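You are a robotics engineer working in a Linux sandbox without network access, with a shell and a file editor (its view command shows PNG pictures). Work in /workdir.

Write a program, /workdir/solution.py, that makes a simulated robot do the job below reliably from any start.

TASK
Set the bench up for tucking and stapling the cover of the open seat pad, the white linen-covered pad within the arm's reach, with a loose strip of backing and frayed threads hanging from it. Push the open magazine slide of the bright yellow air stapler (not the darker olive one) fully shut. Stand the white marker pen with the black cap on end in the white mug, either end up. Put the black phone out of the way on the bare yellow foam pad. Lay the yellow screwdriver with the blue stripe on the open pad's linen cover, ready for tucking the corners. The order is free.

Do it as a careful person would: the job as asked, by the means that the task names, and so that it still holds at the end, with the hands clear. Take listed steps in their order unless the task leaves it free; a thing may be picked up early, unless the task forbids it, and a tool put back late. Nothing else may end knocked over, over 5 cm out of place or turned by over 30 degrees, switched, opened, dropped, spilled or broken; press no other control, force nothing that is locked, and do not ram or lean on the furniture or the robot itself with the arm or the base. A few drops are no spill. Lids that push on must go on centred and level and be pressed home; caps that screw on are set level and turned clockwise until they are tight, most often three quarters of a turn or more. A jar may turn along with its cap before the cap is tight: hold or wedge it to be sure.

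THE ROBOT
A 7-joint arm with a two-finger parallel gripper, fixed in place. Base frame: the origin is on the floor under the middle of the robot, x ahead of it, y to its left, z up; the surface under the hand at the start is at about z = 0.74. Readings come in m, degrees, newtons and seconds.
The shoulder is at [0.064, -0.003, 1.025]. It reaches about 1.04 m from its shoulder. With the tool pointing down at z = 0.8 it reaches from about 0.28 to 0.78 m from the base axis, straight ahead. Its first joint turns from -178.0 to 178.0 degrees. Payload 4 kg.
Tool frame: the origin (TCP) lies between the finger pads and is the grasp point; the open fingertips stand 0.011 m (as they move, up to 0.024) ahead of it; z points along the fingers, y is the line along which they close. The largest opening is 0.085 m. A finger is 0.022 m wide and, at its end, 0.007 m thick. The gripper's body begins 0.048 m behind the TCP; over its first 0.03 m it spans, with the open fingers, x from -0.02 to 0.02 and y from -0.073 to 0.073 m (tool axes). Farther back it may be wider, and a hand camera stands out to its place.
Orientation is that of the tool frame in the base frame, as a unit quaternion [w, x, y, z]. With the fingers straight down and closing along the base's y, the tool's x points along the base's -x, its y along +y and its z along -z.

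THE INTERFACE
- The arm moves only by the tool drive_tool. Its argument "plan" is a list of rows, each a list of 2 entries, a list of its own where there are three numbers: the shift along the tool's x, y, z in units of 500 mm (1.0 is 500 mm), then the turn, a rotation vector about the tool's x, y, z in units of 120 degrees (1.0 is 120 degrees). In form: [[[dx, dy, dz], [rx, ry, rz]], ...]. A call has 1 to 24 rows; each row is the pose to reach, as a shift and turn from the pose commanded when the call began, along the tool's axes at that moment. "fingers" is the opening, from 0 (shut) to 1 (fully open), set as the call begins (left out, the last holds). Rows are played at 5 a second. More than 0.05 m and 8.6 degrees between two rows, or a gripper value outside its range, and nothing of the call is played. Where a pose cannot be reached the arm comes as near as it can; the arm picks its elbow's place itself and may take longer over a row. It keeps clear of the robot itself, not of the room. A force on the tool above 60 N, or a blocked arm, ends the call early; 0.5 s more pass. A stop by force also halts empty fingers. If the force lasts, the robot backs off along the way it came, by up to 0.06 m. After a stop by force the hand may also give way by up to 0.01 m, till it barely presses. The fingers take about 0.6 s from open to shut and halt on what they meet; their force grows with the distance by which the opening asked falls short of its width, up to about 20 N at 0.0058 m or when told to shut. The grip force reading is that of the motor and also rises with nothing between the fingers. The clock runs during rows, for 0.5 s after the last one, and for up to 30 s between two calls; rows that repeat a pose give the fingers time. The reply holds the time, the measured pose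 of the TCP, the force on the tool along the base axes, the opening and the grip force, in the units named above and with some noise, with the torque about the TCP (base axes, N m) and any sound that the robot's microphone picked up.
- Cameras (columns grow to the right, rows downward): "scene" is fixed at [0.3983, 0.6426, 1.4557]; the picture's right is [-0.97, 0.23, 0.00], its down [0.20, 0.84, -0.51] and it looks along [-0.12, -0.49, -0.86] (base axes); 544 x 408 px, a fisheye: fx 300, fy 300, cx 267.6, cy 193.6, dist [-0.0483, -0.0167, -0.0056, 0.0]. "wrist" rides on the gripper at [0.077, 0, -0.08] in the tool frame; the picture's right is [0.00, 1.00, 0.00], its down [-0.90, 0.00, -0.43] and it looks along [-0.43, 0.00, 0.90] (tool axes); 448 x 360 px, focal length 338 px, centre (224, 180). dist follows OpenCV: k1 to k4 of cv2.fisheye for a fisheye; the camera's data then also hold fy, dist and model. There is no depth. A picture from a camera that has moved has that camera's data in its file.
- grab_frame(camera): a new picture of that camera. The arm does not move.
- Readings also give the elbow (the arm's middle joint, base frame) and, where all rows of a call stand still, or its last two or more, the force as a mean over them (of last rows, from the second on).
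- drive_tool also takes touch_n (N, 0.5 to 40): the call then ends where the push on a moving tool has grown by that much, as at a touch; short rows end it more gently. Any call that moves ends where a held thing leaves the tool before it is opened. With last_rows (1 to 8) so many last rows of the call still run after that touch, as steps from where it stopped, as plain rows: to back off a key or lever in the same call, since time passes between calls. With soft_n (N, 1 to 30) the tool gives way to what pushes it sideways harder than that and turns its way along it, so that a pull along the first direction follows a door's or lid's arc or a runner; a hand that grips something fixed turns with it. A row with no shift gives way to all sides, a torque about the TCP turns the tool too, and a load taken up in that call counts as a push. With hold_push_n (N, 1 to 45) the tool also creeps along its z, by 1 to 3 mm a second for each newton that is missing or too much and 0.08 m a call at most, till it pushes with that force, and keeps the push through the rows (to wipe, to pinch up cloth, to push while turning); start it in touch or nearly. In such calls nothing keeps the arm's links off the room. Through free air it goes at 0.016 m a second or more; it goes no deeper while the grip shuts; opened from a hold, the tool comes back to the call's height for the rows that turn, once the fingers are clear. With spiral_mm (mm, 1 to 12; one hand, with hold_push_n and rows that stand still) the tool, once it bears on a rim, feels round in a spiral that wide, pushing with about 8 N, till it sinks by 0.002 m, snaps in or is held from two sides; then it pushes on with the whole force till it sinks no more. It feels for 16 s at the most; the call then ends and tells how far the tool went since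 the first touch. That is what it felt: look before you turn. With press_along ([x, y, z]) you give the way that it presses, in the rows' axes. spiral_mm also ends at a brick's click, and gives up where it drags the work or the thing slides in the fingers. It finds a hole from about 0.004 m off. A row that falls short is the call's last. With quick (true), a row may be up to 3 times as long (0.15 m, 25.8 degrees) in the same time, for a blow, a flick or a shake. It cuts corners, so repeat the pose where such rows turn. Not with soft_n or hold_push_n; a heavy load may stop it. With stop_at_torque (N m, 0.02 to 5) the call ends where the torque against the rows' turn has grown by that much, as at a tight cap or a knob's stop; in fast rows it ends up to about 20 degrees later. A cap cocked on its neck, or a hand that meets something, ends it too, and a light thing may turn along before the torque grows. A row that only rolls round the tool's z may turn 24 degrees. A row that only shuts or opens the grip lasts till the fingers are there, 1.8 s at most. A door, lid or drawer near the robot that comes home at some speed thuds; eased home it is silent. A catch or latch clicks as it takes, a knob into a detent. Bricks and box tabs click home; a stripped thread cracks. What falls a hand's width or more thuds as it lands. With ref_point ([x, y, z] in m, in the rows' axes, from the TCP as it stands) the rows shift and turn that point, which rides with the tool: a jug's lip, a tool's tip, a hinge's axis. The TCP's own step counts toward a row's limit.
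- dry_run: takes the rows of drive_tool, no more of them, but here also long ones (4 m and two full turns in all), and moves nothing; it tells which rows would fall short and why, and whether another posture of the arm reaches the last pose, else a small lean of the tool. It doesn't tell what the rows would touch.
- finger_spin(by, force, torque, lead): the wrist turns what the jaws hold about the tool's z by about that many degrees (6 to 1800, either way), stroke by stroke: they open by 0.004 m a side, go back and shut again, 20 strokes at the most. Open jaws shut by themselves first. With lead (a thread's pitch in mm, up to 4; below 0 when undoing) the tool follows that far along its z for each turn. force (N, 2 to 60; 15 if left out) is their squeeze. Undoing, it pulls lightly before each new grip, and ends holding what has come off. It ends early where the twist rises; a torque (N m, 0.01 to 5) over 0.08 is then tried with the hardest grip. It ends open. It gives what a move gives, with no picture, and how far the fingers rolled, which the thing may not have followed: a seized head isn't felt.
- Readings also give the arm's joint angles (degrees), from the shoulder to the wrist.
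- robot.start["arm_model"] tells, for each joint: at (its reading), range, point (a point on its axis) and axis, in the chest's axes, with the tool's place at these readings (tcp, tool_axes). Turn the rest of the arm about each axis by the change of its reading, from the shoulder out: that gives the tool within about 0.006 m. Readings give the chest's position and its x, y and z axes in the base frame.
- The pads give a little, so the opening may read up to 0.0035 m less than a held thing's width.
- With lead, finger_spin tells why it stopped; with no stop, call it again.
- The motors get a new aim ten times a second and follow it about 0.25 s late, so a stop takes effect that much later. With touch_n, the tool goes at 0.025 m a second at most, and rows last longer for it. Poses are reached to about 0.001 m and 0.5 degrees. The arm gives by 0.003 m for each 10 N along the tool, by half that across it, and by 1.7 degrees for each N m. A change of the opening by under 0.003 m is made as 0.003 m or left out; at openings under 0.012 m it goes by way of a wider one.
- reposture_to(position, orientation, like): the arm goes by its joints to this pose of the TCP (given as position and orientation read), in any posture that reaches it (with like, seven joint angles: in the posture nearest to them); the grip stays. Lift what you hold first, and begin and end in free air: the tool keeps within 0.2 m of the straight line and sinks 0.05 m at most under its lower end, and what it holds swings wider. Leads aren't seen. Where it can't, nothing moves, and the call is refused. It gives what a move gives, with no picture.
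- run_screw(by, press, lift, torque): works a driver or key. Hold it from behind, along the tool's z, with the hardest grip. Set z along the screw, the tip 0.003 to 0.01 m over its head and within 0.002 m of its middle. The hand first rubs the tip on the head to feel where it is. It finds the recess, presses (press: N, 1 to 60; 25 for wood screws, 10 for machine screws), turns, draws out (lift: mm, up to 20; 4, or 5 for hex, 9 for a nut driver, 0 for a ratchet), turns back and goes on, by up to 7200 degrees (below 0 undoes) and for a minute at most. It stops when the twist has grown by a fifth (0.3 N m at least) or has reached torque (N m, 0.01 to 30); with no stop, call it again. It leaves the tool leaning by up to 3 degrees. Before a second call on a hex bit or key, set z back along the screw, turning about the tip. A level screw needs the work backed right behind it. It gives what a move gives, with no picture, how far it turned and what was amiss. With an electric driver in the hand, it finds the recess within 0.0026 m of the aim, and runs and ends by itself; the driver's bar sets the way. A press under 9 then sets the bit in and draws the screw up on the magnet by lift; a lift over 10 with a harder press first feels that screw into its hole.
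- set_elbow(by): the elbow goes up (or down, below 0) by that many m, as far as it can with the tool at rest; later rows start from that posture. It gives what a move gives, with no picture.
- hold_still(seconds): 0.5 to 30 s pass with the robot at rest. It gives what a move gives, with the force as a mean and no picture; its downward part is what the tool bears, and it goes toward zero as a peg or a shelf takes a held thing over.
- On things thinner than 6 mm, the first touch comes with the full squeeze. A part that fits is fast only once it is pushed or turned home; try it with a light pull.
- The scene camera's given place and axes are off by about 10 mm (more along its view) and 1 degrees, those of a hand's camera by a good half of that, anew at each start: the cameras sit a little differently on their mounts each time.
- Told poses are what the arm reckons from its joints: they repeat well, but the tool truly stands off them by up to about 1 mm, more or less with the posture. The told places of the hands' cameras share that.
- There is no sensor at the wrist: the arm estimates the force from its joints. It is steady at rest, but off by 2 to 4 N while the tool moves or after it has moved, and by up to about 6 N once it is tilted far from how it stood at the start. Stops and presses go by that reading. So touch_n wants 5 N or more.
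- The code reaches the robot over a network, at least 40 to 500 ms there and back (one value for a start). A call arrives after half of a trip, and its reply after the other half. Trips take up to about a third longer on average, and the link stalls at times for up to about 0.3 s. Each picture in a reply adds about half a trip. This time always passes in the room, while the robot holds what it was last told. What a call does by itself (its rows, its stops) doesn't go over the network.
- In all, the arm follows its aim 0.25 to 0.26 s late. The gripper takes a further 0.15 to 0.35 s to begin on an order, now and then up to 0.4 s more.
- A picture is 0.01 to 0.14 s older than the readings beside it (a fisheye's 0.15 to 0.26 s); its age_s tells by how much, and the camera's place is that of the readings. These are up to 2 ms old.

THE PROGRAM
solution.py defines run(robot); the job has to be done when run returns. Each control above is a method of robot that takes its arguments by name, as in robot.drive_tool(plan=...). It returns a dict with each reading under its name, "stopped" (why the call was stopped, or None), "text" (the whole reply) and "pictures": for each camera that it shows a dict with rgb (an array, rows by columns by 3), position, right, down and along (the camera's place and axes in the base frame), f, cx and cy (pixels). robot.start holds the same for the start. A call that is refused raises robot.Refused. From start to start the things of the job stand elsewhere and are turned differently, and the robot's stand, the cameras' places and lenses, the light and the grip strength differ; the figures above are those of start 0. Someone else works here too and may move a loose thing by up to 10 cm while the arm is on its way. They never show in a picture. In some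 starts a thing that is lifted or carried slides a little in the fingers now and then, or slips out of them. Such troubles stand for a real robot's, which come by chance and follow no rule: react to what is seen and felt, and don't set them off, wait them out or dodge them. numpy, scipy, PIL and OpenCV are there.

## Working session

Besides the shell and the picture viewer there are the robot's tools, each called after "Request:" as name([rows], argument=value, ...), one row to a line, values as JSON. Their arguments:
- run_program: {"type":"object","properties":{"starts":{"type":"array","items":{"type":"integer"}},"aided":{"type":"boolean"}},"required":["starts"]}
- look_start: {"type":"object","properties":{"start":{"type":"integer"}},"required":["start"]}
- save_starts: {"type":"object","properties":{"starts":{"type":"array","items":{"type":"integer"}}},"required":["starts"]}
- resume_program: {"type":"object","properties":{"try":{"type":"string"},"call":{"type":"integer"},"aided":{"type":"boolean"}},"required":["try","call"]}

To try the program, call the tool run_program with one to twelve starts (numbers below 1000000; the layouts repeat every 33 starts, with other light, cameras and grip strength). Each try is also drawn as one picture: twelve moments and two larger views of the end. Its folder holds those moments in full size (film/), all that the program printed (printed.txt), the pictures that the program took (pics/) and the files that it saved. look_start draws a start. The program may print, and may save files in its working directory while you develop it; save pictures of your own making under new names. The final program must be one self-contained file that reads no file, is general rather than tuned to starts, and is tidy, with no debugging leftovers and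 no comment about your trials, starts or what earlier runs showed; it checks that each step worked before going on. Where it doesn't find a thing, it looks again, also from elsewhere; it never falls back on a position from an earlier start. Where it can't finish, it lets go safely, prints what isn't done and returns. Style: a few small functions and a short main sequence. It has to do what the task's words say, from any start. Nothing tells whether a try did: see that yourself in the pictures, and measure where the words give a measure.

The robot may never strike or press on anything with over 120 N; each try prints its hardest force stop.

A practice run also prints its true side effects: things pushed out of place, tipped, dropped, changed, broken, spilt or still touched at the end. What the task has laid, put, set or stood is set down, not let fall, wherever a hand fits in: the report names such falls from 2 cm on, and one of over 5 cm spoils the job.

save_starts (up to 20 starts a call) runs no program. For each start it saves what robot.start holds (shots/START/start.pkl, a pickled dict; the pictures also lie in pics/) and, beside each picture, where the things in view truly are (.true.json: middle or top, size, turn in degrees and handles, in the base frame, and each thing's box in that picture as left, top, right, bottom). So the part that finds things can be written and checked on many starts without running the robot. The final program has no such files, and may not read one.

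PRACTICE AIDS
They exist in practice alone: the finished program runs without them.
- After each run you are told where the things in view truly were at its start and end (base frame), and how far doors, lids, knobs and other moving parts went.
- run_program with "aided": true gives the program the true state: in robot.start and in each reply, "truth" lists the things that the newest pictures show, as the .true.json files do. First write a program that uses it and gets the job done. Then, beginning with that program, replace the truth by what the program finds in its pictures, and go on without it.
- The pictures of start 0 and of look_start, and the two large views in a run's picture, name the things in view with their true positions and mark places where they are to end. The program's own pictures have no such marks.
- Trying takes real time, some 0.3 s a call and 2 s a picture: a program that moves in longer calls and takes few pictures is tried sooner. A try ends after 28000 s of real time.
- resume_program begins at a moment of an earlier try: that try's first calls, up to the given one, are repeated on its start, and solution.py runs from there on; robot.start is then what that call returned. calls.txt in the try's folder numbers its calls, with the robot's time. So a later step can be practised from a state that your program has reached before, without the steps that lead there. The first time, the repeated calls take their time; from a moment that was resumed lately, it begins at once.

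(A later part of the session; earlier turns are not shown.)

```bash
cd /workdir; cat src/30_see.py
```

```text
# ---------------------------------------------------------------- seeing

# What the things look like, as coloured rounded blocks that are painted in this order.
Part = namedtuple("Part", "colour u v half_u half_v radius low high round", defaults=(False,))
LOOKS = {
    "stapler": [Part("yellow", -0.0115, 0.0175, 0.0665, 0.0185, 0.008, 0.005, 0.039, True),
                Part("neutral", -0.118, 0.017, 0.031, 0.009, 0.002, 0.013, 0.031, True),
                Part("neutral", 0.090, -0.061, 0.008, 0.020, 0.001, 0.018, 0.030),
                Part("neutral", -0.0675, -0.031, 0.010, 0.012, 0.001, 0.022, 0.030),
                Part("light", -0.004, -0.0505, 0.086, 0.008, 0.001, 0.033, 0.034),
                Part("yellow", 0.080, 0.022, 0.030, 0.043, 0.008, 0.014, 0.030),
                Part("bright", 0.0, 0.019, 0.070, 0.008, 0.004, 0.037, 0.038),
                Part("bright", 0.083, 0.022, 0.014, 0.036, 0.004, 0.040, 0.041)],
    "mug": [Part("neutral", 0.0, 0.0, 0.039, 0.039, 0.039, 0.0, 0.095),
            Part("neutral", 0.056, 0.0, 0.020, 0.006, 0.003, 0.045, 0.075),
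            Part("white", 0.0, 0.0, 0.039, 0.039, 0.039, 0.094, 0.095),
            Part("neutral", 0.0, 0.0, 0.034, 0.034, 0.034, 0.094, 0.095)],
    "phone": [Part("grey", 0.0, 0.0, 0.076, 0.040, 0.012, 0.002, 0.009)],
    "marker": [Part("white", -0.020, 0.0, 0.0395, 0.0084, 0.001, 0.0, 0.0168, True),
               Part("black", 0.0435, 0.0, 0.024, 0.009, 0.001, 0.0, 0.018, True),
               Part("black", -0.0635, 0.0, 0.004, 0.008, 0.001, 0.0, 0.0168, True)],
    "screwdriver": [Part("yellow", -0.088, 0.0, 0.044, 0.0145, 0.005, 0.0, 0.029, True),
                    Part("yellow", -0.031, 0.0, 0.014, 0.011, 0.003, 0.004, 0.026, True),
                    Part("neutral", 0.060, 0.0, 0.070, 0.003, 0.001, 0.010, 0.016, True),
                    Part("blue", -0.088, 0.0, 0.034, 0.007, 0.003, 0.028, 0.029)],
    "foam": [Part("foam", 0.0, 0.0, 0.226, 0.226, 0.050, 0.020, 0.045)],
    "linen": [Part("white", 0.0, 0.0, 0.226, 0.226, 0.040, 0.020, 0.045)],
}
SYMMETRY = {"phone": 2, "foam": 4, "linen": 4}
FLAT, SIDEWAYS, LEANING = ("u", "v", "yaw"), ("v", "yaw"), ("u", "v", "yaw", "z", "pitch", "roll")
Match = namedtuple("Match", "quality seen spot")


def ramp(values, zero, one):
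    return np.clip((values - zero) / (one - zero), 0, 1)


def bench_colour(rgb, colour):
    """The colour of the blue-grey bench, drawn from the pixels of about the last estimate's hue."""
    pixels = rgb[::3, ::3].reshape(-1, 3) + 4.0
    hues = np.log(pixels[:, [0, 2]] / pixels[:, 1:2])
    for _ in range(3):
        bench = (np.abs(hues - np.log(colour[[0, 2]] / colour[1])) < (0.08, 0.05)).all(axis=1) & (pixels[:, 1] > 50)
        if bench.mean() > 0.08:
            colour = np.median(pixels[bench], axis=0)
    return colour


def colour_maps(rgb, bench):
    """How much each pixel belongs to each colour class, judged against the bench's colour."""
    tone = np.log((cv2.GaussianBlur(rgb.astype(np.float32), (0, 0), 0.8) + 4) / np.float32(bench))
    light, red, blue = tone[..., 1], tone[..., 0] - tone[..., 1], tone[..., 2] - tone[..., 1]
    neutral = ramp(blue, -0.03, -0.10) * ramp(blue, -0.34, -0.27) * ramp(red, 0.21, 0.14)
    yellow = ramp(blue, -0.45, -0.70) * ramp(red, 0.0, 0.08) * ramp(red, 0.55, 0.45)
    stripe = ramp(blue, 0.10, 0.35)
    maps = {"bench": ramp(blue, -0.10, -0.04) * (1 - stripe), "neutral": neutral,
            "white": neutral * ramp(light, 0.05, 0.35), "light": neutral * ramp(light, -0.5, -0.1),
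            "grey": neutral * ramp(light, 0.5, 0.3), "black": neutral * ramp(light, -0.1, -0.5),
            "bright": yellow * ramp(light, 0.05, 0.3), "yellow": np.maximum(yellow, stripe),
            "blue": np.maximum(stripe, 0.25 * yellow),
            "foam": ramp(blue, -0.27, -0.34) * ramp(blue, -0.75, -0.6) * ramp(light, -0.2, 0.1)}
    return {colour: cv2.GaussianBlur(share, (0, 0), 0.8) for colour, share in maps.items()}


def part_points(part):
    """Points in the thing's own frame whose convex hull is the part."""
    angles = (np.arange(24) + 0.5) * np.pi / 12
    u = np.sign(np.cos(angles)) * (part.half_u - part.radius) + part.radius * np.cos(angles)
    v = np.sign(np.sin(angles)) * (part.half_v - part.radius) + part.radius * np.sin(angles)
    around = np.linspace(0, np.pi, 7)
    levels = zip((1 + np.cos(around)) / 2, np.sin(around)) if part.round else ((0, 1), (1, 1))
    return np.vstack([np.c_[part.u + u, part.v + v * width, np.full(24, part.low + (part.high - part.low) * up)]
                      for up, width in levels])


PART_POINTS = {name: [part_points(part) for part in parts] for name, parts in LOOKS.items()}


class View:
    """A picture from the hand's camera, with its colour classes and the camera's corrected pose."""

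    def __init__(self, picture, hand, opening, bench, mount):
        self.rgb, self.focal = picture["rgb"], picture["f"]
        self.centre = np.array([picture["cx"], picture["cy"]]) - 0.5
        axes = np.array([picture["right"], picture["down"], picture["along"]], float).T
        self.told = Pose(np.array(picture["position"], float), axes)
        self.remount(mount)
        self.maps = colour_maps(self.rgb, bench)
        self.free = np.ones(self.rgb.shape[:2], np.uint8)
        for corners in finger_boxes(opening, 0.005):
            self.fill(self.free, self.project(hand.to_base(corners)), 0)

    def remount(self, mount):
        self.camera = Pose(self.told.to_base(mount[:3]), self.told.R @ turn(mount[3:], 1))

    def project(self, points):
        local = self.camera.to_tool(points)
        return self.centre + self.focal * local[..., :2] / np.maximum(local[..., 2:], 0.01)

    def on_plane(self, pixels, height):
        rays = np.c_[(pixels - self.centre) / self.focal, np.ones(len(pixels))] @ self.camera.R.T
        return self.camera.p + rays * (height - self.camera.p[2]) / rays[:, 2:]

    def sample(self, image, points):
        """The image's values where a grid of points appears, and 0 outside it."""
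        return cv2.remap(image, self.project(points).astype(np.float32), None, cv2.INTER_LINEAR)

    @staticmethod
    def fill(image, pixels, value):
        cv2.fillConvexPoly(image, cv2.convexHull(np.rint(16 * pixels).astype(np.int32)), value, shift=4)

    def unexplained(self, things):
        """The pixels that are covered neither by the fingers nor by these things."""
        free = self.free.copy()
        for name, spot in things.items():
            for points in PART_POINTS.get(name, ()):
                self.fill(free, self.project(spot.pose.to_base(points)), 0)
        return cv2.erode(free, np.ones((3, 3), np.uint8))

    def shares_seen(self, name, spot, free):
        """How much of each part lies in the free part of the picture."""
        free = np.float32(free)
        return np.array([self.sample(free, spot.pose.to_base(points)[None]).mean() for points in PART_POINTS[name]])

    def compare(self, name, spot, free, ring_colours=()):
        """For each part, and each colour sought in a ring round them: the pixels seen and their colour's sum."""
        pose, parts = spot.pose, LOOKS[name]
        outlines = [self.project(pose.to_base(points)) for points in PART_POINTS[name]]
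        wanted = [(index + 1, part.colour) for index, part in enumerate(parts)] + [(255, c) for c in ring_colours]
        result, pixels = np.zeros((len(wanted), 2)), np.vstack(outlines)
        reach = np.clip(0.006 * self.focal / np.linalg.norm(pose.p - self.camera.p), 3, 12) + 2
        low = np.maximum(pixels.min(axis=0) - reach, 0).astype(int)
        high = np.minimum(pixels.max(axis=0) + reach, free.shape[::-1]).astype(int)
        if (high <= low).any():
            return result
        window = np.s_[low[1]:high[1], low[0]:high[0]]
        labels = np.zeros(free[window].shape, np.uint8)
        for index, outline in enumerate(outlines):
            self.fill(labels, outline - low, index + 1)
        if ring_colours:
            distance = cv2.distanceTransform(np.uint8(labels == 0), cv2.DIST_L2, 3)
            labels[(distance > 2) & (distance < reach)] = 255
        for row, (label, colour) in zip(result, wanted):
            mask = free[window] & (labels == label)
            row[:] = cv2.countNonZero(mask) * np.array([1, cv2.mean(self.maps[colour][window], mask)[0]])
        return result


class Search:
    """Looks for one thing in some views, leaving out what other things cover."""

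    def __init__(self, name, views, things):
        others = {other: spot for other, spot in things.items() if other not in (name,) + PADS}
        self.name, self.things = name, things
        self.views = [(view, view.unexplained(others)) for view in views]

    def narrowed(self, spot):
        """The same search in the one view that shows the spot best."""
        def merit(view, free):
            return view.shares_seen(self.name, spot, free).mean() - np.linalg.norm(view.camera.p - spot.at()) / 2
        return Search(self.name, [max(self.views, key=lambda pair: merit(*pair))[0]], self.things)

    def judge(self, spot):
        """How well the parts show their colours and stand out from the ground, and how much of them is seen."""
        parts, pad = LOOKS[self.name], supporting_pad(spot, self.things)
        ring = (parts[0].colour, "bench") + ((LOOKS[pad][0].colour,) if pad else ())
        count, total = sum(view.compare(self.name, spot, free, ring) for view, free in self.views).T
        seen = np.max([view.shares_seen(self.name, spot, free) for view, free in self.views], axis=0)
        shares, (spill, *ground) = np.split(total / np.maximum(count, 1), [len(parts)])
        inside = np.exp(np.average(np.log(0.1 + 0.9 * shares), weights=np.sqrt(count[:len(parts)]) + 1e-6))
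        around = (1 - spill) * (1 if self.name in PADS else 0.4 + 0.6 * min(sum(ground), 1))
        return Match(inside * around, min(seen[0], seen.mean()), spot)

    def overlap(self, spot):
        """Grows as the parts cover their colours and the thing's main colour keeps out of the ring round them."""
        if not BENCH_Z - 0.01 < spot.z < PAD_Z + 0.02 or np.hypot(spot.pitch, spot.roll) > rad(50):
            return -1e9
        own = LOOKS[self.name][0].colour
        count, total = sum(view.compare(self.name, spot, free, (own,)) for view, free in self.views).T
        return (total - 0.5 * count)[:-1].sum() - 0.7 * total[-1]

    def fit(self, spot, freedoms=FLAT, steps=(0.006, 0.002)):
        """Moves the thing, in the ways left free, until its parts cover their colours best."""
        lever = max(abs(part.u) + part.half_u for part in LOOKS[self.name])
        scales = np.array([1 if freedom in ("u", "v", "z") else 1 / lever for freedom in freedoms])
        simplex = np.vstack([np.zeros(len(freedoms)), np.eye(len(freedoms))])
        for step in steps:
            def moved(change, start=spot):
                return start.nudged(**dict(zip(freedoms, change * scales)))
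            options = dict(initial_simplex=step * simplex, xatol=step / 12, fatol=np.inf)
            spot = moved(minimize(lambda x: -self.overlap(moved(x)), simplex[0], method="Nelder-Mead", options=options).x)
            if self.name == "mug" and step == steps[0]:
                spot = max((spot._replace(yaw=yaw) for yaw in rad(np.arange(0, 360, 10))), key=self.overlap)
        return self.judge(spot)

    def top_views(self, grid):
        """For each part, the share of its colour over the grid as seen from above."""
        layers = []
        for part in LOOKS[self.name]:
            points = grid + (part.low + part.high) / 2 * UP
            total = sum(view.sample(view.maps[part.colour] * free, points) for view, free in self.views)
            seen = sum(view.sample(np.float32(free), points) for view, free in self.views)
            layers.append((total + 0.25 * np.maximum(1 - seen, 0)) / np.maximum(seen, 1))
        return layers

    def guesses(self, area, radius, count):
        """The places within a radius of the area's middle where a flat template fits best."""
        parts = LOOKS[self.name]
        size = max(np.hypot(abs(part.u) + part.half_u, abs(part.v) + part.half_v) for part in parts)
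        cell = max(0.004, size / 30)
        steps, near = (np.arange(-int(r / cell), int(r / cell) + 1) * cell for r in (radius + size, size + 3 * cell))
        grid = Spot(area.x, area.y, 0.0, area.z).at(*np.meshgrid(steps, steps))
        layers, best, yaws = self.top_views(grid), np.full(grid.shape[:2], -1.0), np.zeros(grid.shape[:2])
        for yaw in rad(np.arange(0, 360 // SYMMETRY.get(self.name, 1), 10)):
            u, v = Spot(0, 0, yaw).own(Spot(0, 0, 0).at(*np.meshgrid(near, near)))
            distances = np.array([block_distance(u, v, part[1:6]) for part in parts])
            masks = np.float32(ramp(distances, cell / 2, -cell / 2))
            masks[:-1] *= np.cumprod(1 - masks[:0:-1], axis=0)[::-1]
            weights = np.sqrt(masks.sum(axis=(1, 2)) + 1e-6)
            kernels = masks / weights[:, None, None] / weights.sum()
            ring = np.abs(distances.min(axis=0) - 2 * cell) < cell
            kernels[0] -= 0.7 * ring / ring.sum()
            score = sum(cv2.filter2D(layer, -1, kernel, borderType=cv2.BORDER_CONSTANT)
                        for layer, kernel in zip(layers, kernels))
            yaws[score > best], best = yaw, np.maximum(best, score)
        best[np.hypot(*np.meshgrid(steps, steps)) > radius] = -1
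        peaks = np.argwhere((best == ndimage.maximum_filter(best, 11)) & (best > 0.25))
        return [Spot(*grid[i, j, :2], yaws[i, j], area.z) for i, j in sorted(peaks, key=lambda ij: -best[tuple(ij)])[:count]]


def candidates(name, views, things, area, radius):
    """Fits of the thing within a radius of the area's middle, on the bench or on a pad, the best first."""
    search = Search(name, views, things)
    guesses = search.guesses(Spot(area.x, area.y, 0.0), radius, 6)
    if name in PADS:
        return sorted((search.fit(guess) for guess in guesses), reverse=True)
    guesses = [guess for guess in guesses if not pad_under(guess, things)]
    for pad in PADS:
        if name in GOALS and pad in things and things[pad].distance(area) < radius + 0.3:
            guesses += [guess for guess in search.guesses(things[pad]._replace(z=PAD_Z), 0.3, 2) if pad_under(guess, things)]
    return sorted((search.narrowed(guess).fit(guess) for guess in guesses), reverse=True)


def leaning_fit(name, views, things):
    """The best fit of a thing that may lean on something; it is taken to lie flat if that fits as well."""
    search, seen = Search(name, views, things), things[name]
    freedoms = LEANING if name == "phone" else LEANING[:-1]
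    seeds = [Spot(seen.x, seen.y, seen.yaw + flip, BENCH_Z + height, pitch, roll)
             for flip in rad([0, 180] if name == "marker" else [0]) for height in (0.015, 0.04)
             for pitch in rad([-12, 12]) for roll in rad([-12, 12] if "roll" in freedoms else [0])]
    rough = max((search.fit(seed, freedoms, (0.012, 0.006)).spot for seed in seeds + [seen]), key=search.overlap)
    leaning = search.fit(rough, freedoms, (0.008, 0.004, 0.002))
    flat = search.fit(Spot(*leaning.spot[:3], PAD_Z if pad_under(leaning.spot, things, -0.06) else BENCH_Z))
    debug_leaning(name, leaning, flat)  # DEV
    return flat if flat.quality > 0.9 * leaning.quality and leaning.spot.z < flat.spot.z + 0.006 else leaning


def slide_gap(view, stapler):
    """How far the magazine slide stands open: where the bench first shows in the line of its bar."""
    gaps = np.arange(-0.008, SLIDE_TRAVEL, 0.0005)
    line = stapler.at(SLIDE_SHUT_U - gaps[:, None], SLIDE_V + np.linspace(-0.016, -0.004, 9), 0.028)
    bench = view.sample(view.maps["bench"], line).min(axis=1)
    clear = np.lib.stride_tricks.sliding_window_view(bench, 24).min(axis=1) > 0.6
    return gaps[clear.argmax()] if clear.any() else SLIDE_TRAVEL


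def mug_is_at(view, mug):
    """Whether a view from beside the mug shows its colour at its spot, and no clear mug next to that."""
    count, total = view.compare("mug", mug, view.free).T
    match = Search("mug", [view], {}).fit(mug)
    debug("MUG AT", (total / np.maximum(count, 1)).round(2), count, match, mug)  # DEV
    elsewhere = match.quality > 0.5 and match.spot.distance(mug) > 0.02
    return total[[0, 3]].sum() > 0.7 * count[[0, 3]].sum() and not elsewhere


def marker_stands(views, mug):
    """Whether slanting views agree on a place well above the mug's rim where the marker's black end shows."""
    grid, darkest = np.meshgrid(*[np.linspace(-0.055, 0.055, 45)] * 2), 0.0
    for height in (0.126, 0.136):
        black = [view.sample(view.maps["black"] * view.free, mug.at(*grid, height)) for view in views]
        darkest = max(darkest, cv2.blur(np.min(black, axis=0), (4, 4)).max())
    debug("STANDS", darkest)  # DEV
    return darkest > 0.7


def fit_mount(name, views, spots, things, mount):
    """The camera's offset from its told pose that makes its sightings of one thing agree, and the misfit left."""
    for _ in range(3):
        spots = [Search(name, [view], things).fit(spot).spot for view, spot in zip(views, spots)]
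        pixels = [view.project(spot.at((0.0, 0.03), 0, 0.005)) for view, spot in zip(views, spots)]

        def sightings(offset):
            for view, pair in zip(views, pixels):
                view.remount(offset)
                middle, ahead = view.on_plane(pair, spots[0].z + 0.005)
                yield Spot(*middle[:2], np.arctan2(*(ahead - middle)[1::-1]), spots[0].z)

        def misfit(offset):
            table = np.array(list(sightings(offset)))[:, :3]
            table[:, 2] = wrap(2 * (table[:, 2] - table[0, 2])) / 2
            return np.r_[((table - table.mean(axis=0)) / (0.0007, 0.0007, rad(0.35))).ravel(),
                         offset / (0.005, 0.005, 0.008, 0.012, 0.012, 0.012)]

        mount = least_squares(misfit, mount, x_scale=0.01).x
        spots = list(sightings(mount))
    debug("mount", (mount * ([1000] * 3 + [57.3] * 3)).round(2), misfit(mount).round(1))  # DEV
    return mount, np.abs(misfit(mount)[:-6]).max()
```

```bash
cd /workdir; cat src/40_plan.py
```

```text
# ---------------------------------------------------------------- planning

Grasp = namedtuple("Grasp", "cost place flip tilt lean")
Plan = namedtuple("Plan", "grasp joints")


@lru_cache(maxsize=None)
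def own_grasp_pose(name, place, flip, tilt, lean):
    """The tool's pose in the thing's frame, the pads centred on the place and the tips just over its underside."""
    grip, height = GRIPS[name], SHAPES[name][0][5]
    R = tool_axes(flip * np.pi, tilt, lean)
    rise = np.cross(R[:, 1], heading(flip * np.pi))
    tips = np.vstack([finger_points(grip.width), finger_points(grip.opening)]) @ R.T
    p = np.array([place, 0.0, height / 2])
    p = p + rise * (grip.tip_height - p[2] - tips[:, 2].min()) / rise[2]
    tip = fingertip(grip.width)
    pad = box_points((-0.011, 0, tip - 0.037), (0.011, 0, tip), 0.002) @ R.T + p
    touching = pad[pad[:, 2] < max(0.8 * height, pad[:, 2].min() + 0.002)]
    return Pose(p + (place - touching[:, 0].mean()) * heading(0), R)


def grasp_pose(name, spot, grasp):
    return spot.pose.carrying(own_grasp_pose(name, *grasp[1:]))


def grasp_options(name):
    """All ways to take a thing, each with a cost that grows with its awkwardness."""
    places = GRIPS[name].places
    tilts = {"phone": range(0, 55, 5), "marker": range(-20, 55, 10), "screwdriver": range(-30, 55, 10)}[name]
    leans = (0,) if name == "phone" else (0, -7, 7, -14, 14, -21, 21)
    for place, flip, tilt, lean in itertools.product(places, (0, 1), tilts, leans):
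        cost = abs(lean) / 7 + (0.5 + abs(tilt) / 20 if tilt < 0 else 0)
        if name == "marker":
            towards_free_end = (place < 0) != bool(flip)
            cost += abs((tilt if towards_free_end else -tilt) - 35) / 25 + (0 if towards_free_end else 2)
        else:
            cost += abs(place - places[0]) / 0.02 + abs(tilt) / 40
        yield Grasp(cost, place, flip, rad(tilt), rad(lean))


def grasp_room(name, pose, things):
    """How far the hand stays from the other things on its way in and out; the fingers may touch the thing's pad."""
    fingers = finger_points(GRIPS[name].opening)
    if pose.to_base(BODY)[:, 2].min() < BENCH_Z + 0.012 or pose.to_base(fingers)[:, 2].min() < BENCH_Z - 0.001:
        return -1.0
    way = [pose.backed(d) for d in (0, 0.015, 0.04, 0.075, STAND_OFF)] + [pose.shifted(0.03 * UP)]
    tips = [step.to_base(fingers) for step in way] + [pose.backed(STAND_OFF).to_base(finger_points(FULL_OPENING))]
    return min(clearance(np.vstack(tips), things, (name, supporting_pad(things[name], things))),
               clearance(np.vstack([step.to_base(BODY) for step in way]), things, (name,)))


def free_grasps(model, name, things):
    """The grasps that are within reach and clear of other things, the best first."""
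    found = []
    for grasp in grasp_options(name):
        pose = grasp_pose(name, things[name], grasp)
        strain = max(model.strain(*step) for step in (pose, pose.backed(STAND_OFF), pose.shifted(0.05 * UP)))
        room = grasp_room(name, pose, things) if strain < 1 else -1
        if room > 0.002:
            found.append(grasp._replace(cost=grasp.cost + 1.5 * strain ** 2 + 3 * max(0, 1 - room / 0.012) ** 2))
    return sorted(found)


def laying_poses(model, name, held, pad_name, things):
    """Poses that lay the held thing flat and well inside a pad, with their costs."""
    pad, block = things[pad_name], SHAPES[pad_name][0]
    middles = pad.at(*box_points((-0.18, -0.18, block[5]), (0.18, 0.18, block[5]), 0.012).T)
    for yaw in rad(np.arange(-180, 180, 10)):
        turned = ORIGIN._replace(yaw=yaw)
        p, R = turned.pose.carrying(held).shifted(middles)
        margin = -block_distance(*pad.own(middles[:, None] + thing_points(name, turned)), block).max(axis=1)
        strain = np.maximum(model.strain(p, R), model.strain(p + 0.06 * UP, R))
        cost = 4 * np.maximum(0, 1 - margin / 0.10) ** 2 + strain ** 2 - margin
        cost[(margin < 0.03) | (strain > 1)] = np.inf
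        best = cost.argmin()
        if np.isfinite(cost[best]):
            yield cost[best], Pose(p[best], R)


def standing_poses(model, held, mug):
    """Poses that stand the held marker's free end on the middle of the mug's floor, with their costs."""
    end = -np.sign(held.p[0])
    from_foot = held.shifted(-np.array([end * MARKER_HALF, 0.0, 0.009]))
    for yaw in rad(np.arange(-180, 180, 10)):
        goal = Spot(mug.x, mug.y, yaw, mug.z + MUG_FLOOR, end * np.pi / 2).pose.carrying(from_foot)
        strain = max(model.strain(*goal), model.strain(*goal.shifted((MUG_HEIGHT + 0.02) * UP)))
        if strain < 1:
            yield 2 * strain ** 2, goal


def over_goal(name, goal):
    return goal.shifted((0.018 + (MUG_HEIGHT - MUG_FLOOR if name == "marker" else 0)) * UP)


def deliveries(model, name, held, things, joints):
    """Ways to put a thing in its place, held being the tool's pose in its frame: (cost, pose, posture over it)."""
    if name == "marker":
        goals = standing_poses(model, held, things["mug"])
    else:
        goals = laying_poses(model, name, held, GOALS[name], things)
    hand, found = hand_points(GRIPS[name].opening), []
    skip = (name,) if name == "marker" else (name, GOALS[name])
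    for cost, goal in sorted(goals, key=lambda option: option[0]):
        if found and cost > min(option[0] for option in found):
            break
        points = np.vstack([goal.backed(d).to_base(hand) for d in (0, 0.04, 0.08)])
        if clearance(points, things, skip) > 0.003 and points[:, 2].min() > BENCH_Z + 0.015:
            over = over_goal(name, goal)
            for end in model.postures(over):
                if model.follow(end, over.steps_to(goal, 0.04)) is not None:
                    found.append((cost + 0.5 * model.twist(end) + 0.15 * np.abs(end - joints).sum(), goal, end))
    return sorted(found, key=lambda option: option[0])


def plan_move(model, name, things):
    """The best grasp from which the thing can be brought to its goal, or None."""
    best, best_cost = None, np.inf
    for grasp in free_grasps(model, name, things)[:40]:
        if grasp.cost >= best_cost - 0.7:
            break
        pose = grasp_pose(name, things[name], grasp)
        ready = pose.backed(STAND_OFF)
        for joints in model.postures(ready):
            down = model.follow(joints, ready.steps_to(pose, 0.03) + [pose.shifted(0.04 * UP)])
            options = [] if down is None else deliveries(model, name, grasp_pose(name, ORIGIN, grasp), things, down)
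            if options and grasp.cost + 0.5 * model.twist(down) + options[0][0] < best_cost:
                best, best_cost = Plan(grasp, joints), grasp.cost + 0.5 * model.twist(down) + options[0][0]
                goal = options[0]  # DEV
    debug("plan", name, best and [np.round(best.grasp[:3], 3), np.degrees(best.grasp[3:]).round(), np.degrees(best.joints).round(), goal[1].p.round(3), np.degrees(goal[2]).round()], round(best_cost, 2))  # DEV
    return best


def roomy_spots(model, name, things, view):
    """Spots on the bare bench, the nearest first, to which a thing can be slid so that it can be gripped."""
    spot, others = things[name], {other: place for other, place in things.items() if other != name}
    points = thing_points(name, spot, 0.01)
    least = min(clearance(points, others), 0.008) - 0.002
    for size, angle in itertools.product((0.03, 0.05, 0.08), rad(np.arange(0, 360, 30))):
        shift = size * heading(angle)
        moved = spot._replace(x=spot.x + shift[0], y=spot.y + shift[1])
        ground = thing_points(name, moved, 0.01)
        ground = ground[(ground[:, 2] < BENCH_Z + 0.001) & (skyline(ground, {name: spot}, 0.006) <= BENCH_Z)]
        if (min(clearance(points + k * shift, others) for k in (0.3, 0.6, 1)) > least
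                and clearance(points + shift, others) > 0.012
                and view.sample(view.maps["bench"], ground[None]).mean() > 0.75
                and plan_move(model, name, {**others, name: moved})):
            yield moved


def plan_drag(model, name, things, moved):
    """The pose with the fingertips on top of a thing and the posture from which to slide it to a spot, or None."""
    spot, hand = things[name], hand_points(GRIPS[name].width / 2)
    middle, height = SHAPES[name][0][0], SHAPES[name][0][5]
    for tilt, yaw in itertools.product(rad([0, 15, -15, 30]), spot.yaw + rad([0, 180, 90, 270])):
        R = tool_axes(yaw, tilt)
        tips = finger_points(GRIPS[name].width / 2) @ R.T
        pose = Pose(spot.at(middle, 0, height) - tips[tips[:, 2] < tips[:, 2].min() + 0.001].mean(axis=0), R)
        ready = pose.shifted(0.06 * UP)
        way = ready.steps_to(pose, 0.02) + pose.steps_to(pose.shifted(moved.at() - spot.at()), 0.02)
        if clearance(np.vstack([step.to_base(hand) for step in way]), things, (name,)) > 0.004:
            for joints in model.postures(ready):
                if model.follow(joints, way) is not None:
                    return pose, joints
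    return None


def way_out(points, things):
    """The small sideways shift after which the points can be lifted without brushing anything."""
    shifts = [size * heading(angle) for size in (0, 0.007, 0.014, 0.022) for angle in rad(np.arange(0, 360, 30))]
    return max(shifts, key=lambda shift: min(clearance(points + shift, things), 0.008) - 0.15 * np.linalg.norm(shift))


def carry_route(model, start, joints, end, end_joints, load, things, floor):
    """Poses along the joints' shortest way between two poses, as low as the floor and the things allow."""
    errors = [pose.p - model.forward(q)[0].p for pose, q in ((start, joints), (end, end_joints))]
    poses, heights = [], []
    for k in np.linspace(0, 1, int(np.abs(end_joints - joints).sum() / rad(5)) + 3):
        pose = model.forward(joints + (end_joints - joints) * k)[0].shifted(errors[0] * (1 - k) + errors[1] * k)
        points = pose.to_base(load)
        poses.append(pose)
        heights.append(pose.p[2] + (np.maximum(skyline(points, things, 0.03) + 0.018, floor) - points[:, 2]).max())
    heights = ndimage.uniform_filter1d(ndimage.maximum_filter1d(heights, 5), 3)
    corners = [start] + [Pose(np.r_[p[:2], z], R) for (p, R), z in zip(poses, heights)] + [end]
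    return [step for a, b in zip(corners, corners[1:]) for step in a.steps_to(b, 0.03)]


def look_poses(model, target, distance, things, roll=0, slant=0, aim=(0.0, 0.0)):
    """Poses from which the camera sees the target at the aim in its picture, those nearest the wish first."""
    outward, options = np.arctan2(*(target - model.shoulder)[1::-1]), []
    sight = distance * (CAMERA_AXES @ (*aim, 1.0)) + CAMERA_PLACE
    for swing, tip in itertools.product(range(-90, 91, 15), range(-30, 46, 5)):
        R = tool_axes(outward + rad(roll + swing), rad(slant + tip) + CAMERA_TILT)
        pose = Pose(target - R @ sight, R)
        strain = model.strain(*pose)
        if strain < 0.9:
            options.append((abs(swing) / 30 + abs(tip) / (5 if slant > 30 else 15) + strain ** 2, pose))
    for _, pose in sorted(options, key=lambda option: option[0])[:20]:
        if clearance(pose.to_base(hand_points(FULL_OPENING)), things) > 0.03:
            yield pose


def push_pose(stapler, tilt, flip, gap):
    """The shut fingers' pose with their side against the end of a slide that is open by the gap."""
    R = tool_axes(stapler.yaw + flip * np.pi, tilt)
    fingers = box_points((-0.011, 0, fingertip(0) - 0.03), (0.011, 0, fingertip(0)), 0.002) @ R.T
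    height = SLIDE_HEIGHT - 0.012 - fingers[:, 2].min()
    level = fingers[np.abs(fingers[:, 2] + height - SLIDE_HEIGHT) < 0.008]
    return Pose(slide_spot(stapler, gap).at(-(level @ heading(stapler.yaw)).max(), 0, height), R)


def plan_push(model, things, gap):
    """The stroke (a pose for each gap) and the posture for pushing the slide home from the gap, or None."""
    options = []
    for flip, tilt in itertools.product((0, 1), rad([0, 8, -8, 16, -16, 24])):
        stroke = partial(push_pose, things["stapler"], tilt, flip)
        ready = stroke(gap).shifted(0.06 * UP)
        way = ready.steps_to(stroke(gap), 0.03) + stroke(gap).steps_to(stroke(-0.01), 0.03)
        room = clearance(np.vstack([step.to_base(hand_points(0)) for step in way]), things, ("stapler", "slide"))
        strain = max(model.strain(*step) for step in [ready] + way)
        for joints in model.postures(ready):
            if room > 0.002 and model.follow(joints, way) is not None:
                options.append((abs(tilt - rad(4)) * 4 + strain ** 2 + flip + model.twist(joints), stroke, joints))
    return min(options, key=lambda option: option[0])[1:] if options else None
```

```bash
cd /workdir; cat src/45_track.py src/50_jobs.py
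```

```text
# ---------------------------------------------------------------- keeping track

LEAST_QUALITY = {"foam": 0.45, "linen": 0.4, "stapler": 0.33, "mug": 0.5, "phone": 0.52, "marker": 0.48,
                 "screwdriver": 0.48}
LOOK_DISTANCE = {"foam": 0.68, "linen": 0.68, "stapler": 0.40, "mug": 0.38, "phone": 0.33, "marker": 0.33,
                 "screwdriver": 0.36}
SURVEY_POSES = ((0.5, 1.27, 42), (0.45, 1.2, 45), (0.45, 1.12, 48))  # reach, height, tilt in degrees
CALIBRATION_LOOKS = ((0.23, -90, -15, (0, -0.1)), (0.42, -45, 0, (-0.38, -0.2)), (0.23, 0, 25, (0, 0)),
                     (0.42, 45, 0, (0.38, -0.2)), (0.23, 90, -15, (0, -0.1)))  # distance, roll, slant, aim


class Bench:
    """Where the things on the bench are, kept up to date from the pictures of the hand's camera."""

    def __init__(self, robot):
        self.robot, self.arm = robot, Arm(robot)
        self.model = self.arm.model
        self.things, self.finished, self.dropped, self.latched = {}, set(), set(), False
        self.mount, self.colour, self.surveys = np.zeros(6), np.array([105.0, 115.0, 135.0]), 0

    def view_of(self, reply):
        picture = reply["pictures"]["wrist"]
        self.colour = bench_colour(picture["rgb"], self.colour)
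        debug_shot(sys._getframe(2).f_code.co_name + "/" + sys._getframe(3).f_code.co_name, reply, self)  # DEV
        return View(picture, self.arm.pose, self.arm.opening, self.colour, self.mount)

    def look(self):
        self.arm.reading = self.robot.hold_still(seconds=0.5)
        return self.view_of(self.robot.grab_frame(camera="wrist"))

    def look_at(self, target, distance, roll=0, slant=0, aim=(0.0, -0.1)):
        if not self.arm.visit(look_poses(self.model, target, distance, self.things, roll, slant, aim)):
            raise Trouble("there is no pose to look from")
        return self.look()

    def sight(self, name, views, least_seen=0.35):
        """Notes where the views show a thing, near its last place if it has one, and tells if they do."""
        known, least = self.things.get(name), LEAST_QUALITY[name] * (0.7 if name in self.dropped else 1)
        if known:
            stay = Search(name, views, self.things).narrowed(known).fit(known)
            matches = candidates(name, views, self.things, known, 0.18) + [stay._replace(quality=1.1 * stay.quality)]
        else:
            matches = candidates(name, views, self.things, Spot(*self.model.shoulder[:2], 0), 1.15 if name in PADS else 0.98)
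        debug_sight(self, name, matches, least_seen)  # DEV
        best = max((match for match in matches if match.seen > 0.3), default=None)
        if best and known and best.spot.distance(known) < 0.015:
            least *= 0.8
        if best is None or best.seen < least_seen or best.quality < least:
            return False
        folds = SYMMETRY.get(name, 1)
        yaw = known.yaw + wrap(folds * (best.spot.yaw - known.yaw)) / folds if known else best.spot.yaw
        self.things[name] = best.spot._replace(yaw=yaw)
        return True

    def follow_others(self, view, target):
        """Corrects the places of things other than the target that have moved or are in full view."""
        for name in LEAST_QUALITY:
            if name in self.things and name != target and name not in PADS and name not in self.dropped:
                fits = Search(name, [view], self.things).judge(self.things[name]).quality > LEAST_QUALITY[name]
                self.sight(name, [view], 0.85 if fits else 0.5)

    def still_there(self, name):
        """Looks from close by whether a thing lies at its spot, which is corrected sideways and in its heading."""
        view, before = self.look(), self.things[name]
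        self.follow_others(view, name)
        here = Search(name, [view], self.things).fit(before, SIDEWAYS)
        rivals = [match.quality for match in candidates(name, [view], self.things, before, 0.18) if match.seen > 0.3]
        debug_sight(self, name, [here], 0); debug("    rivals", np.round(rivals, 2))  # DEV
        if here.quality < max([0.6 * LEAST_QUALITY[name]] + [0.8 * quality for quality in rivals]):
            self.sight(name, [view])
            return False
        self.things[name] = here.spot
        return here.spot.distance(before) < 0.01 and abs(here.spot.yaw - before.yaw) < rad(7)

    def survey(self):
        """Sweeps the camera over the whole bench, from other poses each time, and finds the things not yet known."""
        views = [] if self.surveys else [self.view_of(self.robot.start)]
        for azimuth in rad(np.arange(85, -75, -31) - 16 * self.surveys % 31):
            options = SURVEY_POSES[int(azimuth > 1.2 or self.surveys % 2):]
            if self.arm.visit(Pose(np.r_[self.model.shoulder[:2], height] + reach * heading(azimuth),
                                   tool_axes(azimuth, rad(tilt))) for reach, height, tilt in options):
                views.append(self.look())
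        self.surveys += 1
        for name in LEAST_QUALITY:
            if views and name not in self.things:
                self.sight(name, views)
        return views

    def locate(self, name):
        """Looks at a thing from above and returns that view; if it is not there, from farther, then all round."""
        for _ in range(2):
            for extra, roll in ((0.0, 0), (0.14, 45), (0.14, -45)):
                if name in self.things:
                    centre = self.things[name].at(-0.05 if name == "stapler" else 0)
                    with suppress(Trouble):
                        view = self.look_at(centre, LOOK_DISTANCE[name] + extra, roll)
                        if self.sight(name, [view]):
                            self.follow_others(view, name)
                            return view
            self.things.pop(name, None)
            self.survey()
        raise Trouble(f"the {name} was not found")

    def look_round(self, target, distance, angles):
        """Views of a target from those of the sides (roll and slant) that can be reached, two at least."""
        views = []
        for roll, slant in angles:
            with suppress(Trouble):
                views.append(self.look_at(target, distance, roll, slant))
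        if len(views) < 2:
            raise Trouble("there are too few poses to look from")
        return views

    def study(self, name):
        """Looks from several sides at a thing that was dropped, as it may have come to lean on something."""
        views = self.look_round(self.things[name].at(), LOOK_DISTANCE[name] - 0.05, ((-75, 28), (0, 30), (75, 28)))
        match = leaning_fit(name, views, self.things)
        if match.quality < 0.7 * LEAST_QUALITY[name]:
            raise Trouble(f"it is not clear how the {name} lies")
        self.things[name] = match.spot

    def calibrate(self, earlier_views):
        """Finds how the camera sits on its mount by looking at the phone from several sides."""
        least_misfit = 10
        for _ in range(3):
            self.locate("phone")
            sightings = []
            for distance, roll, slant, aim in CALIBRATION_LOOKS:
                with suppress(Trouble):
                    view = self.look_at(self.things["phone"].at(), distance, roll, slant, aim)
                    if self.sight("phone", [view], 0.7):
                        sightings.append((view, self.things["phone"]))
            if len(sightings) > 3:
                mount, misfit = fit_mount("phone", *zip(*sightings), self.things, self.mount)
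                if misfit < least_misfit:
                    self.mount, least_misfit = mount, misfit
            if least_misfit < 4:
                break
        for view in earlier_views:
            view.remount(self.mount)
        for name in [name for name in self.things if name != "phone"]:
            self.sight(name, earlier_views)

# ---------------------------------------------------------------- the jobs

class Hold(namedtuple("Hold", "name spot pose joints")):
    """A thing in the hand, with the spot and the arm's pose and posture in which it was taken."""

    def spot_with(self, pose, things):
        """The spot under the thing when the hand is at the pose."""
        (x, y, _), R = pose.carrying(self.spot.pose.seen_from(self.pose))
        spot = Spot(x, y, np.arctan2(R[1, 0], R[0, 0]))
        return spot._replace(z=PAD_Z) if pad_under(spot, things) else spot

    def load(self):
        """Points of the hand and the thing, in the tool's frame."""
        thing = self.pose.to_tool(thing_points(self.name, self.spot, 0.01))
        return np.vstack([hand_points(GRIPS[self.name].width), thing])


def let_go(arm, name):
    """Opens the fingers and draws them back the way they came."""
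    arm.holding = False
    arm.set_opening(GRIPS[name].opening + 0.006)
    arm.line(arm.pose.backed(0.03), 0.01)
    arm.line(arm.pose.backed(STAND_OFF - 0.03))


def reach_round(bench, name, grasp):
    """Brings the fingers round a thing in two stages, looking before each whether it still lies there."""
    arm = bench.arm
    for start, end in ((STAND_OFF, 0.04), (0.04, 0.0)):
        if not bench.still_there(name):
            raise Trouble(f"the {name} has moved")
        pose = grasp_pose(name, bench.things[name], grasp)
        if grasp_room(name, pose, bench.things) < -0.001:
            raise Trouble(f"something lies too near the {name}")
        arm.line(pose.backed(start), fingers=GRIPS[name].opening / FULL_OPENING)
        arm.line(pose.backed(end), 0.005, touch_n=8)
        if arm.pose.gap(pose.backed(end))[0] > 0.005:
            raise Trouble(f"the fingers met something on their way to the {name}")


def make_room(bench, name, view):
    """Sets the fingertips on a thing that lies too near others and slides it into the open."""
    arm, spot = bench.arm, bench.things[name]
    for moved in roomy_spots(bench.model, name, bench.things, view):
        plan = plan_drag(bench.model, name, bench.things, moved)
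        if plan:
            debug("DRAG", name, np.round(spot, 3), np.round(moved, 3), show=True)  # DEV
            pose, joints = plan
            arm.travel(pose.shifted(0.06 * UP), joints)
            arm.set_opening(GRIPS[name].width / 2)
            arm.go(pose.shifted(0.012 * UP))
            if arm.lower_until_touch(0.022):
                down = (-UP @ arm.pose.R).tolist()
                arm.drive([arm.pose] * 5, hold_push_n=12, press_along=down)
                arm.line(arm.pose.shifted(moved.at() - spot.at()), 0.004, hold_push_n=12, press_along=down)
                bench.things[name] = moved
            arm.line(arm.pose.shifted(0.06 * UP))
            return


def pick(bench, name):
    """Finds a thing and grips it so that it can be taken to its goal."""
    arm, view = bench.arm, bench.locate(name)
    if name in bench.dropped:
        bench.study(name)
    plan = plan_move(bench.model, name, bench.things)
    if plan is None:
        make_room(bench, name, view)
        raise Trouble(f"there was no room to grip the {name}")
    arm.travel(grasp_pose(name, bench.things[name], plan.grasp).backed(STAND_OFF), plan.joints)
    try:
        reach_round(bench, name, plan.grasp)
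        arm.set_opening(0)
        debug("GRIP", name, arm.opening)  # DEV
        if abs(arm.opening - GRIPS[name].width) > 0.004:
            raise Trouble(f"the fingers did not close on the {name}")
    except Trouble:
        let_go(arm, name)
        raise
    arm.holding = True
    return Hold(name, bench.things.pop(name), arm.pose, arm.joints)


def carry(bench, hold, end, joints):
    """Takes the held thing to a pose, no higher than it has to be to clear the other things."""
    arm = bench.arm
    floor = BENCH_Z + 0.025 + (MUG_HEIGHT if hold.name == "marker" else 0)
    route = carry_route(bench.model, arm.pose, arm.joints, end, joints, hold.load(), bench.things, floor)
    debug_drop(bench, hold, route)  # DEV
    if not arm.can_follow(route):
        debug("CARRY BY JOINTS")  # DEV
        arm.go(arm.pose.shifted(0.03 * UP))
        arm.travel(end, joints, TRAVEL_Z + 0.06)
    elif not arm.drive(route):
        raise Trouble(f"the arm was stopped while carrying the {hold.name}")


def enter_mug(bench, goal):
    """Lowers the marker part way into the mug and checks by a picture that the mug is round it."""
    if bench.arm.lower_until_touch(bench.arm.pose.p[2] - goal.p[2] - 0.05):
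        raise Trouble("the marker met the mug's rim")
    if not mug_is_at(bench.look(), bench.things["mug"]):
        raise Trouble("the mug has moved")


def deliver(bench, hold):
    """Carries the held thing to its goal and lowers it until it rests there."""
    arm = bench.arm
    options = deliveries(bench.model, hold.name, hold.pose.seen_from(hold.spot.pose), bench.things, arm.joints)
    if not options:
        raise Trouble(f"the {hold.name} cannot be brought to its place with this grip")
    _, goal, joints = options[0]
    aside = way_out(arm.pose.shifted(0.012 * UP).to_base(hold.load()), bench.things)
    debug("ASIDE", hold.name, aside.round(3)) if aside.any() else None  # DEV
    arm.go(arm.pose.shifted(aside + 0.004 * UP), 0.005)
    arm.go(arm.pose.shifted(0.016 * UP), 0.007)
    carry(bench, hold, over_goal(hold.name, goal), joints)
    if hold.name == "marker":
        enter_mug(bench, goal)
    touched = arm.lower_until_touch(arm.pose.p[2] - goal.p[2] + 0.025)
    debug("TOUCH", hold.name, touched, "%.4f" % (arm.pose.p[2] - goal.p[2]))  # DEV
    if not touched or arm.pose.p[2] > goal.p[2] + 0.02:
        raise Trouble(f"the {hold.name} did not come to rest where it should")


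def put_back(bench, hold):
    """Sets the held thing down where it was taken or, failing that, under the hand."""
    with suppress(Trouble):
        carry(bench, hold, hold.pose.shifted(0.04 * UP), hold.joints)
    if bench.arm.holding:
        bench.arm.lower_until_touch(bench.arm.pose.p[2] - BENCH_Z)


def move(bench, name):
    """Takes a thing to its goal and lets go of it there."""
    bench.locate(GOALS[name])
    bench.finished.discard(name)
    hold = pick(bench, name)
    try:
        deliver(bench, hold)
        bench.finished.add(name)
        bench.dropped.discard(name)
    except Trouble:
        bench.dropped.add(name)
        if bench.arm.holding:
            put_back(bench, hold)
        raise
    finally:
        if name == "marker" and name in bench.finished:
            bench.things["standing marker"] = bench.things["mug"]
        else:
            bench.things[name] = hold.spot_with(bench.arm.pose, bench.things)
        let_go(bench.arm, name)


def measure_slide(bench):
    """Looks at the stapler and returns how far its slide stands open."""
    view = bench.locate("stapler")
    gap = slide_gap(view, bench.things["stapler"])
    bench.things["slide"] = slide_spot(bench.things["stapler"], gap)
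    debug("GAP %.4f" % gap, debug_true_gap())  # DEV
    return gap


def push_home(arm, stroke):
    """Pushes along the stroke's last millimetres, to one step past the latch's click; tells if it clicked."""
    clicked = False
    for gap in np.arange(0.008, -0.011, -0.003):
        if not arm.line(stroke(gap), 0.005, touch_n=14) or clicked:
            break
        clicked = arm.heard_click()
    return clicked or arm.heard_click()


def shut_slide(bench):
    """Pushes the slide home with the side of the shut fingers."""
    arm, gap, start = bench.arm, measure_slide(bench), SLIDE_TRAVEL + 0.015
    stapler, plan = bench.things["stapler"], plan_push(bench.model, bench.things, start)
    if plan is None:
        raise Trouble("there is no room to push the slide")
    stroke, joints = plan
    arm.travel(stroke(start).shifted(0.06 * UP), joints)
    arm.set_opening(0)
    try:
        if arm.lower_until_touch(0.06) or not arm.line(stroke(0.06), 0.005, touch_n=8):
            raise Trouble("the fingers met something behind the slide")
        if slide_gap(bench.look(), stapler) < min(gap, 0.05) - 0.02:
            raise Trouble("the stapler has moved")
        bench.latched |= push_home(arm, stroke)
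        bench.finished.add("stapler")
    finally:
        arm.line(arm.pose.shifted(-0.012 * heading(stapler.yaw)), 0.006)
        arm.line(arm.pose.shifted(0.08 * UP))


def marker_is_in_mug(bench):
    """Looks into the mug from two sides, unless the marker is known to lie on the bench."""
    if "marker" in bench.things and "marker" not in bench.dropped:
        return False
    bench.locate("mug")
    mug = bench.things["mug"]
    if not marker_stands(bench.look_round(mug.at(height=MUG_HEIGHT), 0.28, ((-45, 50), (45, 50))), mug):
        return False
    bench.things.pop("marker", None)
    bench.things["standing marker"] = mug
    return True


def is_done(bench, name):
    """Checks one job by a fresh look."""
    if name == "marker":
        return marker_is_in_mug(bench)
    if name not in bench.finished:
        return False
    if name == "stapler":
        return measure_slide(bench) < (0.01 if bench.latched else 0.0)
    bench.locate(name)
    pad = bench.things[GOALS[name]]
    return block_distance(*pad.own(thing_points(name, bench.things[name])), SHAPES[GOALS[name]][0]).max() < 0


def work_on(bench, name, tries=4):
    """Does one job and checks it, trying again after trouble; returns what went wrong, or None."""
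    problem = "the check failed"
    for attempt in range(tries + 1):
        try:
            if is_done(bench, name):
                debug("DONE", name)  # DEV
                return None
            if attempt < tries:
                shut_slide(bench) if name == "stapler" else move(bench, name)
        except (Trouble, bench.robot.Refused) as trouble:
            debug("TROUBLE", name, trouble, show=True)  # DEV
            problem = str(trouble)
    return problem


JOBS = {"stapler": "shut the stapler's magazine", "screwdriver": "lay the screwdriver on the linen pad",
        "phone": "put the phone on the foam pad", "marker": "stand the marker in the mug"}


def run(robot):
    bench = Bench(robot)
    with suppress(Trouble):
        bench.calibrate(bench.survey())
    for round_ in range(3):
        problems = {name: work_on(bench, name) for name in JOBS}
        if round_ and not any(problems.values()):
            break
    bench.arm.rise()
    for name, problem in problems.items():
        print(f"Not done: {JOBS[name]} ({problem})." if problem else f"Done: {JOBS[name]}.")
```

```bash
cd /workdir; cat src/dev.py src/dev_tail.py src/aided.py; cat dev/sum.py dev/show.py dev/ed.py; ls runs; grep -n -E " 40[0-9]\.[0-9]" runs/019_start35/calls.txt | head -20; grep -n -E " (39[89]|40[0-9])\.[0-9]" runs/019_start28/calls.txt | head -20
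```

```text
import pickle, time, sys
SHOTS=[]; LOG=[]; TRUTH={}
def debug(*a,show=False):
    LOG.append(' '.join(str(x) for x in a))
    if show: print(LOG[-1])
def debug_move(r,arrived,distance,angle):
    debug('   t=%.1f'%r['clock'],r['position'],'F',r['contact_force'],'w',r['gripper_width'],[round(v) for v in r['joint angles']],'' if arrived else 'NOT ARRIVED %.4f %.1f'%(distance,np.degrees(angle)),(r['stopped'] or '')[:70],r.get('heard',''))
def debug_shot(tag,reply,bench):
    SHOTS.append(dict(tag=tag,pic=reply['pictures']['wrist'],truth=reply.get('truth'),pose=tuple(bench.arm.pose),opening=bench.arm.opening,clock=bench.arm.reading['clock'],mount=bench.mount,colour=bench.colour,things={k:tuple(v) for k,v in bench.things.items()}))
    debug('  shot',len(SHOTS)-1,tag)
    if reply.get('truth'):
        new=from_truth(reply['truth'])
        for n,p in new.items():
            if n in TRUTH and n!='slide' and TRUTH[n].distance(p)>0.004: debug('  TRUE MOVE',n,np.round(TRUTH[n],3),np.round(p,3))
        TRUTH.update(new)
def debug_true_gap():
    t=[t for t in SHOTS[-1]['truth'] or [] if t['name']=='yellow air stapler magazine slide']
    return t and t[0]['now']
def debug_sight(bench,name,matches,least):
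    ms=sorted((m for m in matches if m.seen>least),reverse=True)
    if not ms: return
    m=ms[0]; e=''
    if name in TRUTH:
        t=TRUTH[name]; u,v=t.own(m.spot.at()); k=SYMMETRY.get(name,1); e='err %.1f %.1f %.1f'%(u*1000,v*1000,np.degrees(wrap((m.spot.yaw-t.yaw)*k)/k))
    debug('    sight',name,'q %.2f seen %.2f'%(m.quality,m.seen),'ok' if m.quality>LEAST_QUALITY[name] else 'REJ',np.round(m.spot,3),e)
def debug_save():
    pickle.dump(SHOTS,open('shots.pkl','wb')); open('log.txt','w').write('\n'.join(LOG)+'\n')
def debug_leaning(name,leaning,flat):
    key={'phone':'mobile phone','marker':'marker pen','screwdriver':'blue-striped screwdriver'}[name]
    t=[t for s in SHOTS[-3:] for t in s['truth'] or [] if t['name']==key]
    sp=leaning.spot; h=SHAPES[name][0][5]/2
    debug('LEANING',name,'q %.2f flat %.2f'%(leaning.quality,flat.quality),'z %.3f'%sp.z,np.degrees([sp.pitch,sp.roll]).round(1),t and ((sp.at(0,0,h)-t[-1]['centre'])*1000).round(1),t and t[-1].get('tilt'))
DROPS=__DROPS__; DROPPED=[]
def debug_drop(bench,hold,route):
    """Test rig: lets a thing fall once on its way, near the edge of its pad or anywhere."""
    if DROPPED.count(hold.name)>=DROPS.get(hold.name,0) or sys._getframe(2).f_code.co_name!='deliver': return
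    DROPPED.append(hold.name); rng=np.random.default_rng(int(bench.robot.start['pictures']['wrist']['rgb'].sum())+len(DROPPED))
    k=len(route) if DROPS.get('in_mug') and hold.name=='marker' else rng.integers(2,len(route))
    if hold.name!='marker' and not pad_under(hold.spot,bench.things,0.06):
        g=GOALS[hold.name]; d=np.array([block_distance(*bench.things[g].own(hold.spot_with(p,{}).at()),SHAPES[g][0]) for p in route])
        k=np.abs(d-rng.uniform(-0.045,0.045)).argmin()+1
    bench.arm.drive(route[:k]); debug('TEST DROP',hold.name,k,len(route),show=True)
    bench.arm.holding=False; bench.arm.set_opening(GRIPS[hold.name].opening); raise Trouble('test drop')

_run=run
def run(robot):
    try: _run(robot)
    finally: debug_save()


def from_truth(truth):
    T={t['name']:t for t in truth}; out={}
    for n,k,dy in (('screwdriver','blue-striped screwdriver',0),('phone','mobile phone',90),('marker','marker pen',0),('mug','mug',0)):
        if k in T:
            t=T[k]; c=np.array(t['centre']); yaw=rad(t['yaw']+dy)
            if n=='mug': c=c-0.018*heading(yaw)
            out[n]=Spot(c[0],c[1],yaw,t['foot_top_z'][0])
    t=T.get('foam of the bare seat pad')
    if t: out['foam']=Spot(t['top'][0],t['top'][1],rad(t['yaw']))
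    t=T.get('linen cover')
    if t:
        d=np.subtract(t['own_corners'][2],t['own_corners'][1]); out['linen']=Spot(t['centre'][0],t['centre'][1],np.arctan2(d[1],d[0]))
    t=T.get('yellow air stapler magazine slide')
    if t:
        yaw=np.arctan2(-t['axis'][1],-t['axis'][0]); h=np.array(t['handles'][0])-0.003*heading(yaw)-0.002*heading(yaw+np.pi/2)
        out['slide']=Spot(h[0],h[1],yaw); c=out['slide'].at(t['now']-SLIDE_SHUT_U,-SLIDE_V); out['stapler']=Spot(c[0],c[1],yaw)
    return out
import sys,glob,re
pat=sys.argv[1]; keys=sys.argv[2:] or ['TROUBLE','REFUSED','VISIT','CARRY','REJ','mount','GAP','STANDS','TOUCH','GRIP','MUG AT']
for r in sorted(glob.glob('/workdir/runs/'+pat)):
    try: L=open(r+'/log.txt').read().replace('np.float64','').replace('np.float32','').split('\n')
    except: print(r,'no log'); continue
    print('==',r.split('/')[-1]); shot=''
    for l in L:
        if l.startswith('  shot'): shot=l.split()[1]
        if any(k in l for k in keys): print('  [%s]'%shot,l.strip()[:int(150)])
import sys; sys.path.insert(0,'/workdir/dev')
from ev import *
# show.py cols scale run:idx,idx ...   (overlay = what was known after that shot)
ims=[]
for a in sys.argv[3:]:
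    r,idx=a.split(':'); S=pickle.load(open('/workdir/runs/%s/shots.pkl'%r,'rb'))
    for i in map(int,idx.split(',')):
        im=draw(view_of(S[i]),things_of(S[min(i+1,len(S)-1)]),float(sys.argv[2]))
        cv2.putText(im,'%s %d %s'%(r,i,S[i]['tag']),(3,12),0,0.4,(0,255,255),1); ims.append(im)
tagsheet.sheet(ims,int(sys.argv[1]))
def sub(f,a,b,cnt=1):
    s=open(f).read(); assert a in s,(f,a); open(f,'w').write(s.replace(a,b,cnt))
def between(f,a,b,new):
    s=open(f).read(); i=s.index(a); j=s.index(b,i) if b else len(s); open(f,'w').write(s[:i]+new+s[j:])
H,A,S,P,T,J=('/workdir/src/'+n+'.py' for n in ('10_head','20_arm','30_see','40_plan','45_track','50_jobs'))
002_start1
004_start1
005_start1
006_start20
007_start1
008_start0
008_start1
008_start15
009_start0
009_start15
010_start2
010_start21
010_start33
010_start5
010_start9
011_start0
011_start20
012_start10
012_start11
012_start12
012_start13
012_start14
012_start3
012_start4
012_start6
012_start7
012_start8
013_start10
014_start13
014_start4
015_start4
016_start10
016_start12
016_start13
016_start16
016_start3
016_start8
017_start12
017_start13
017_start17
017_start18
017_start19
017_start22
017_start23
017_start24
018_start34
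018_start35
018_start38
018_start39
018_start40
018_start42
018_start44
018_start47
018_start48
018_start53
018_start54
018_start66
019_start25
019_start26
019_start28
019_start29
019_start35
019_start39
020_start28
020_start30
020_start35
173:173 401.6 s drive_tool
174:174 402.9 s drive_tool
175:175 404.3 s drive_tool
176:176 409.2 s reposture_to
193:193 398.4 s drive_tool
194:194 399.6 s drive_tool
195:195 400.8 s drive_tool
196:196 402.3 s drive_tool
197:197 406.3 s reposture_to
198:198 407.4 s hold_still
199:199 407.5 s grab_frame
```

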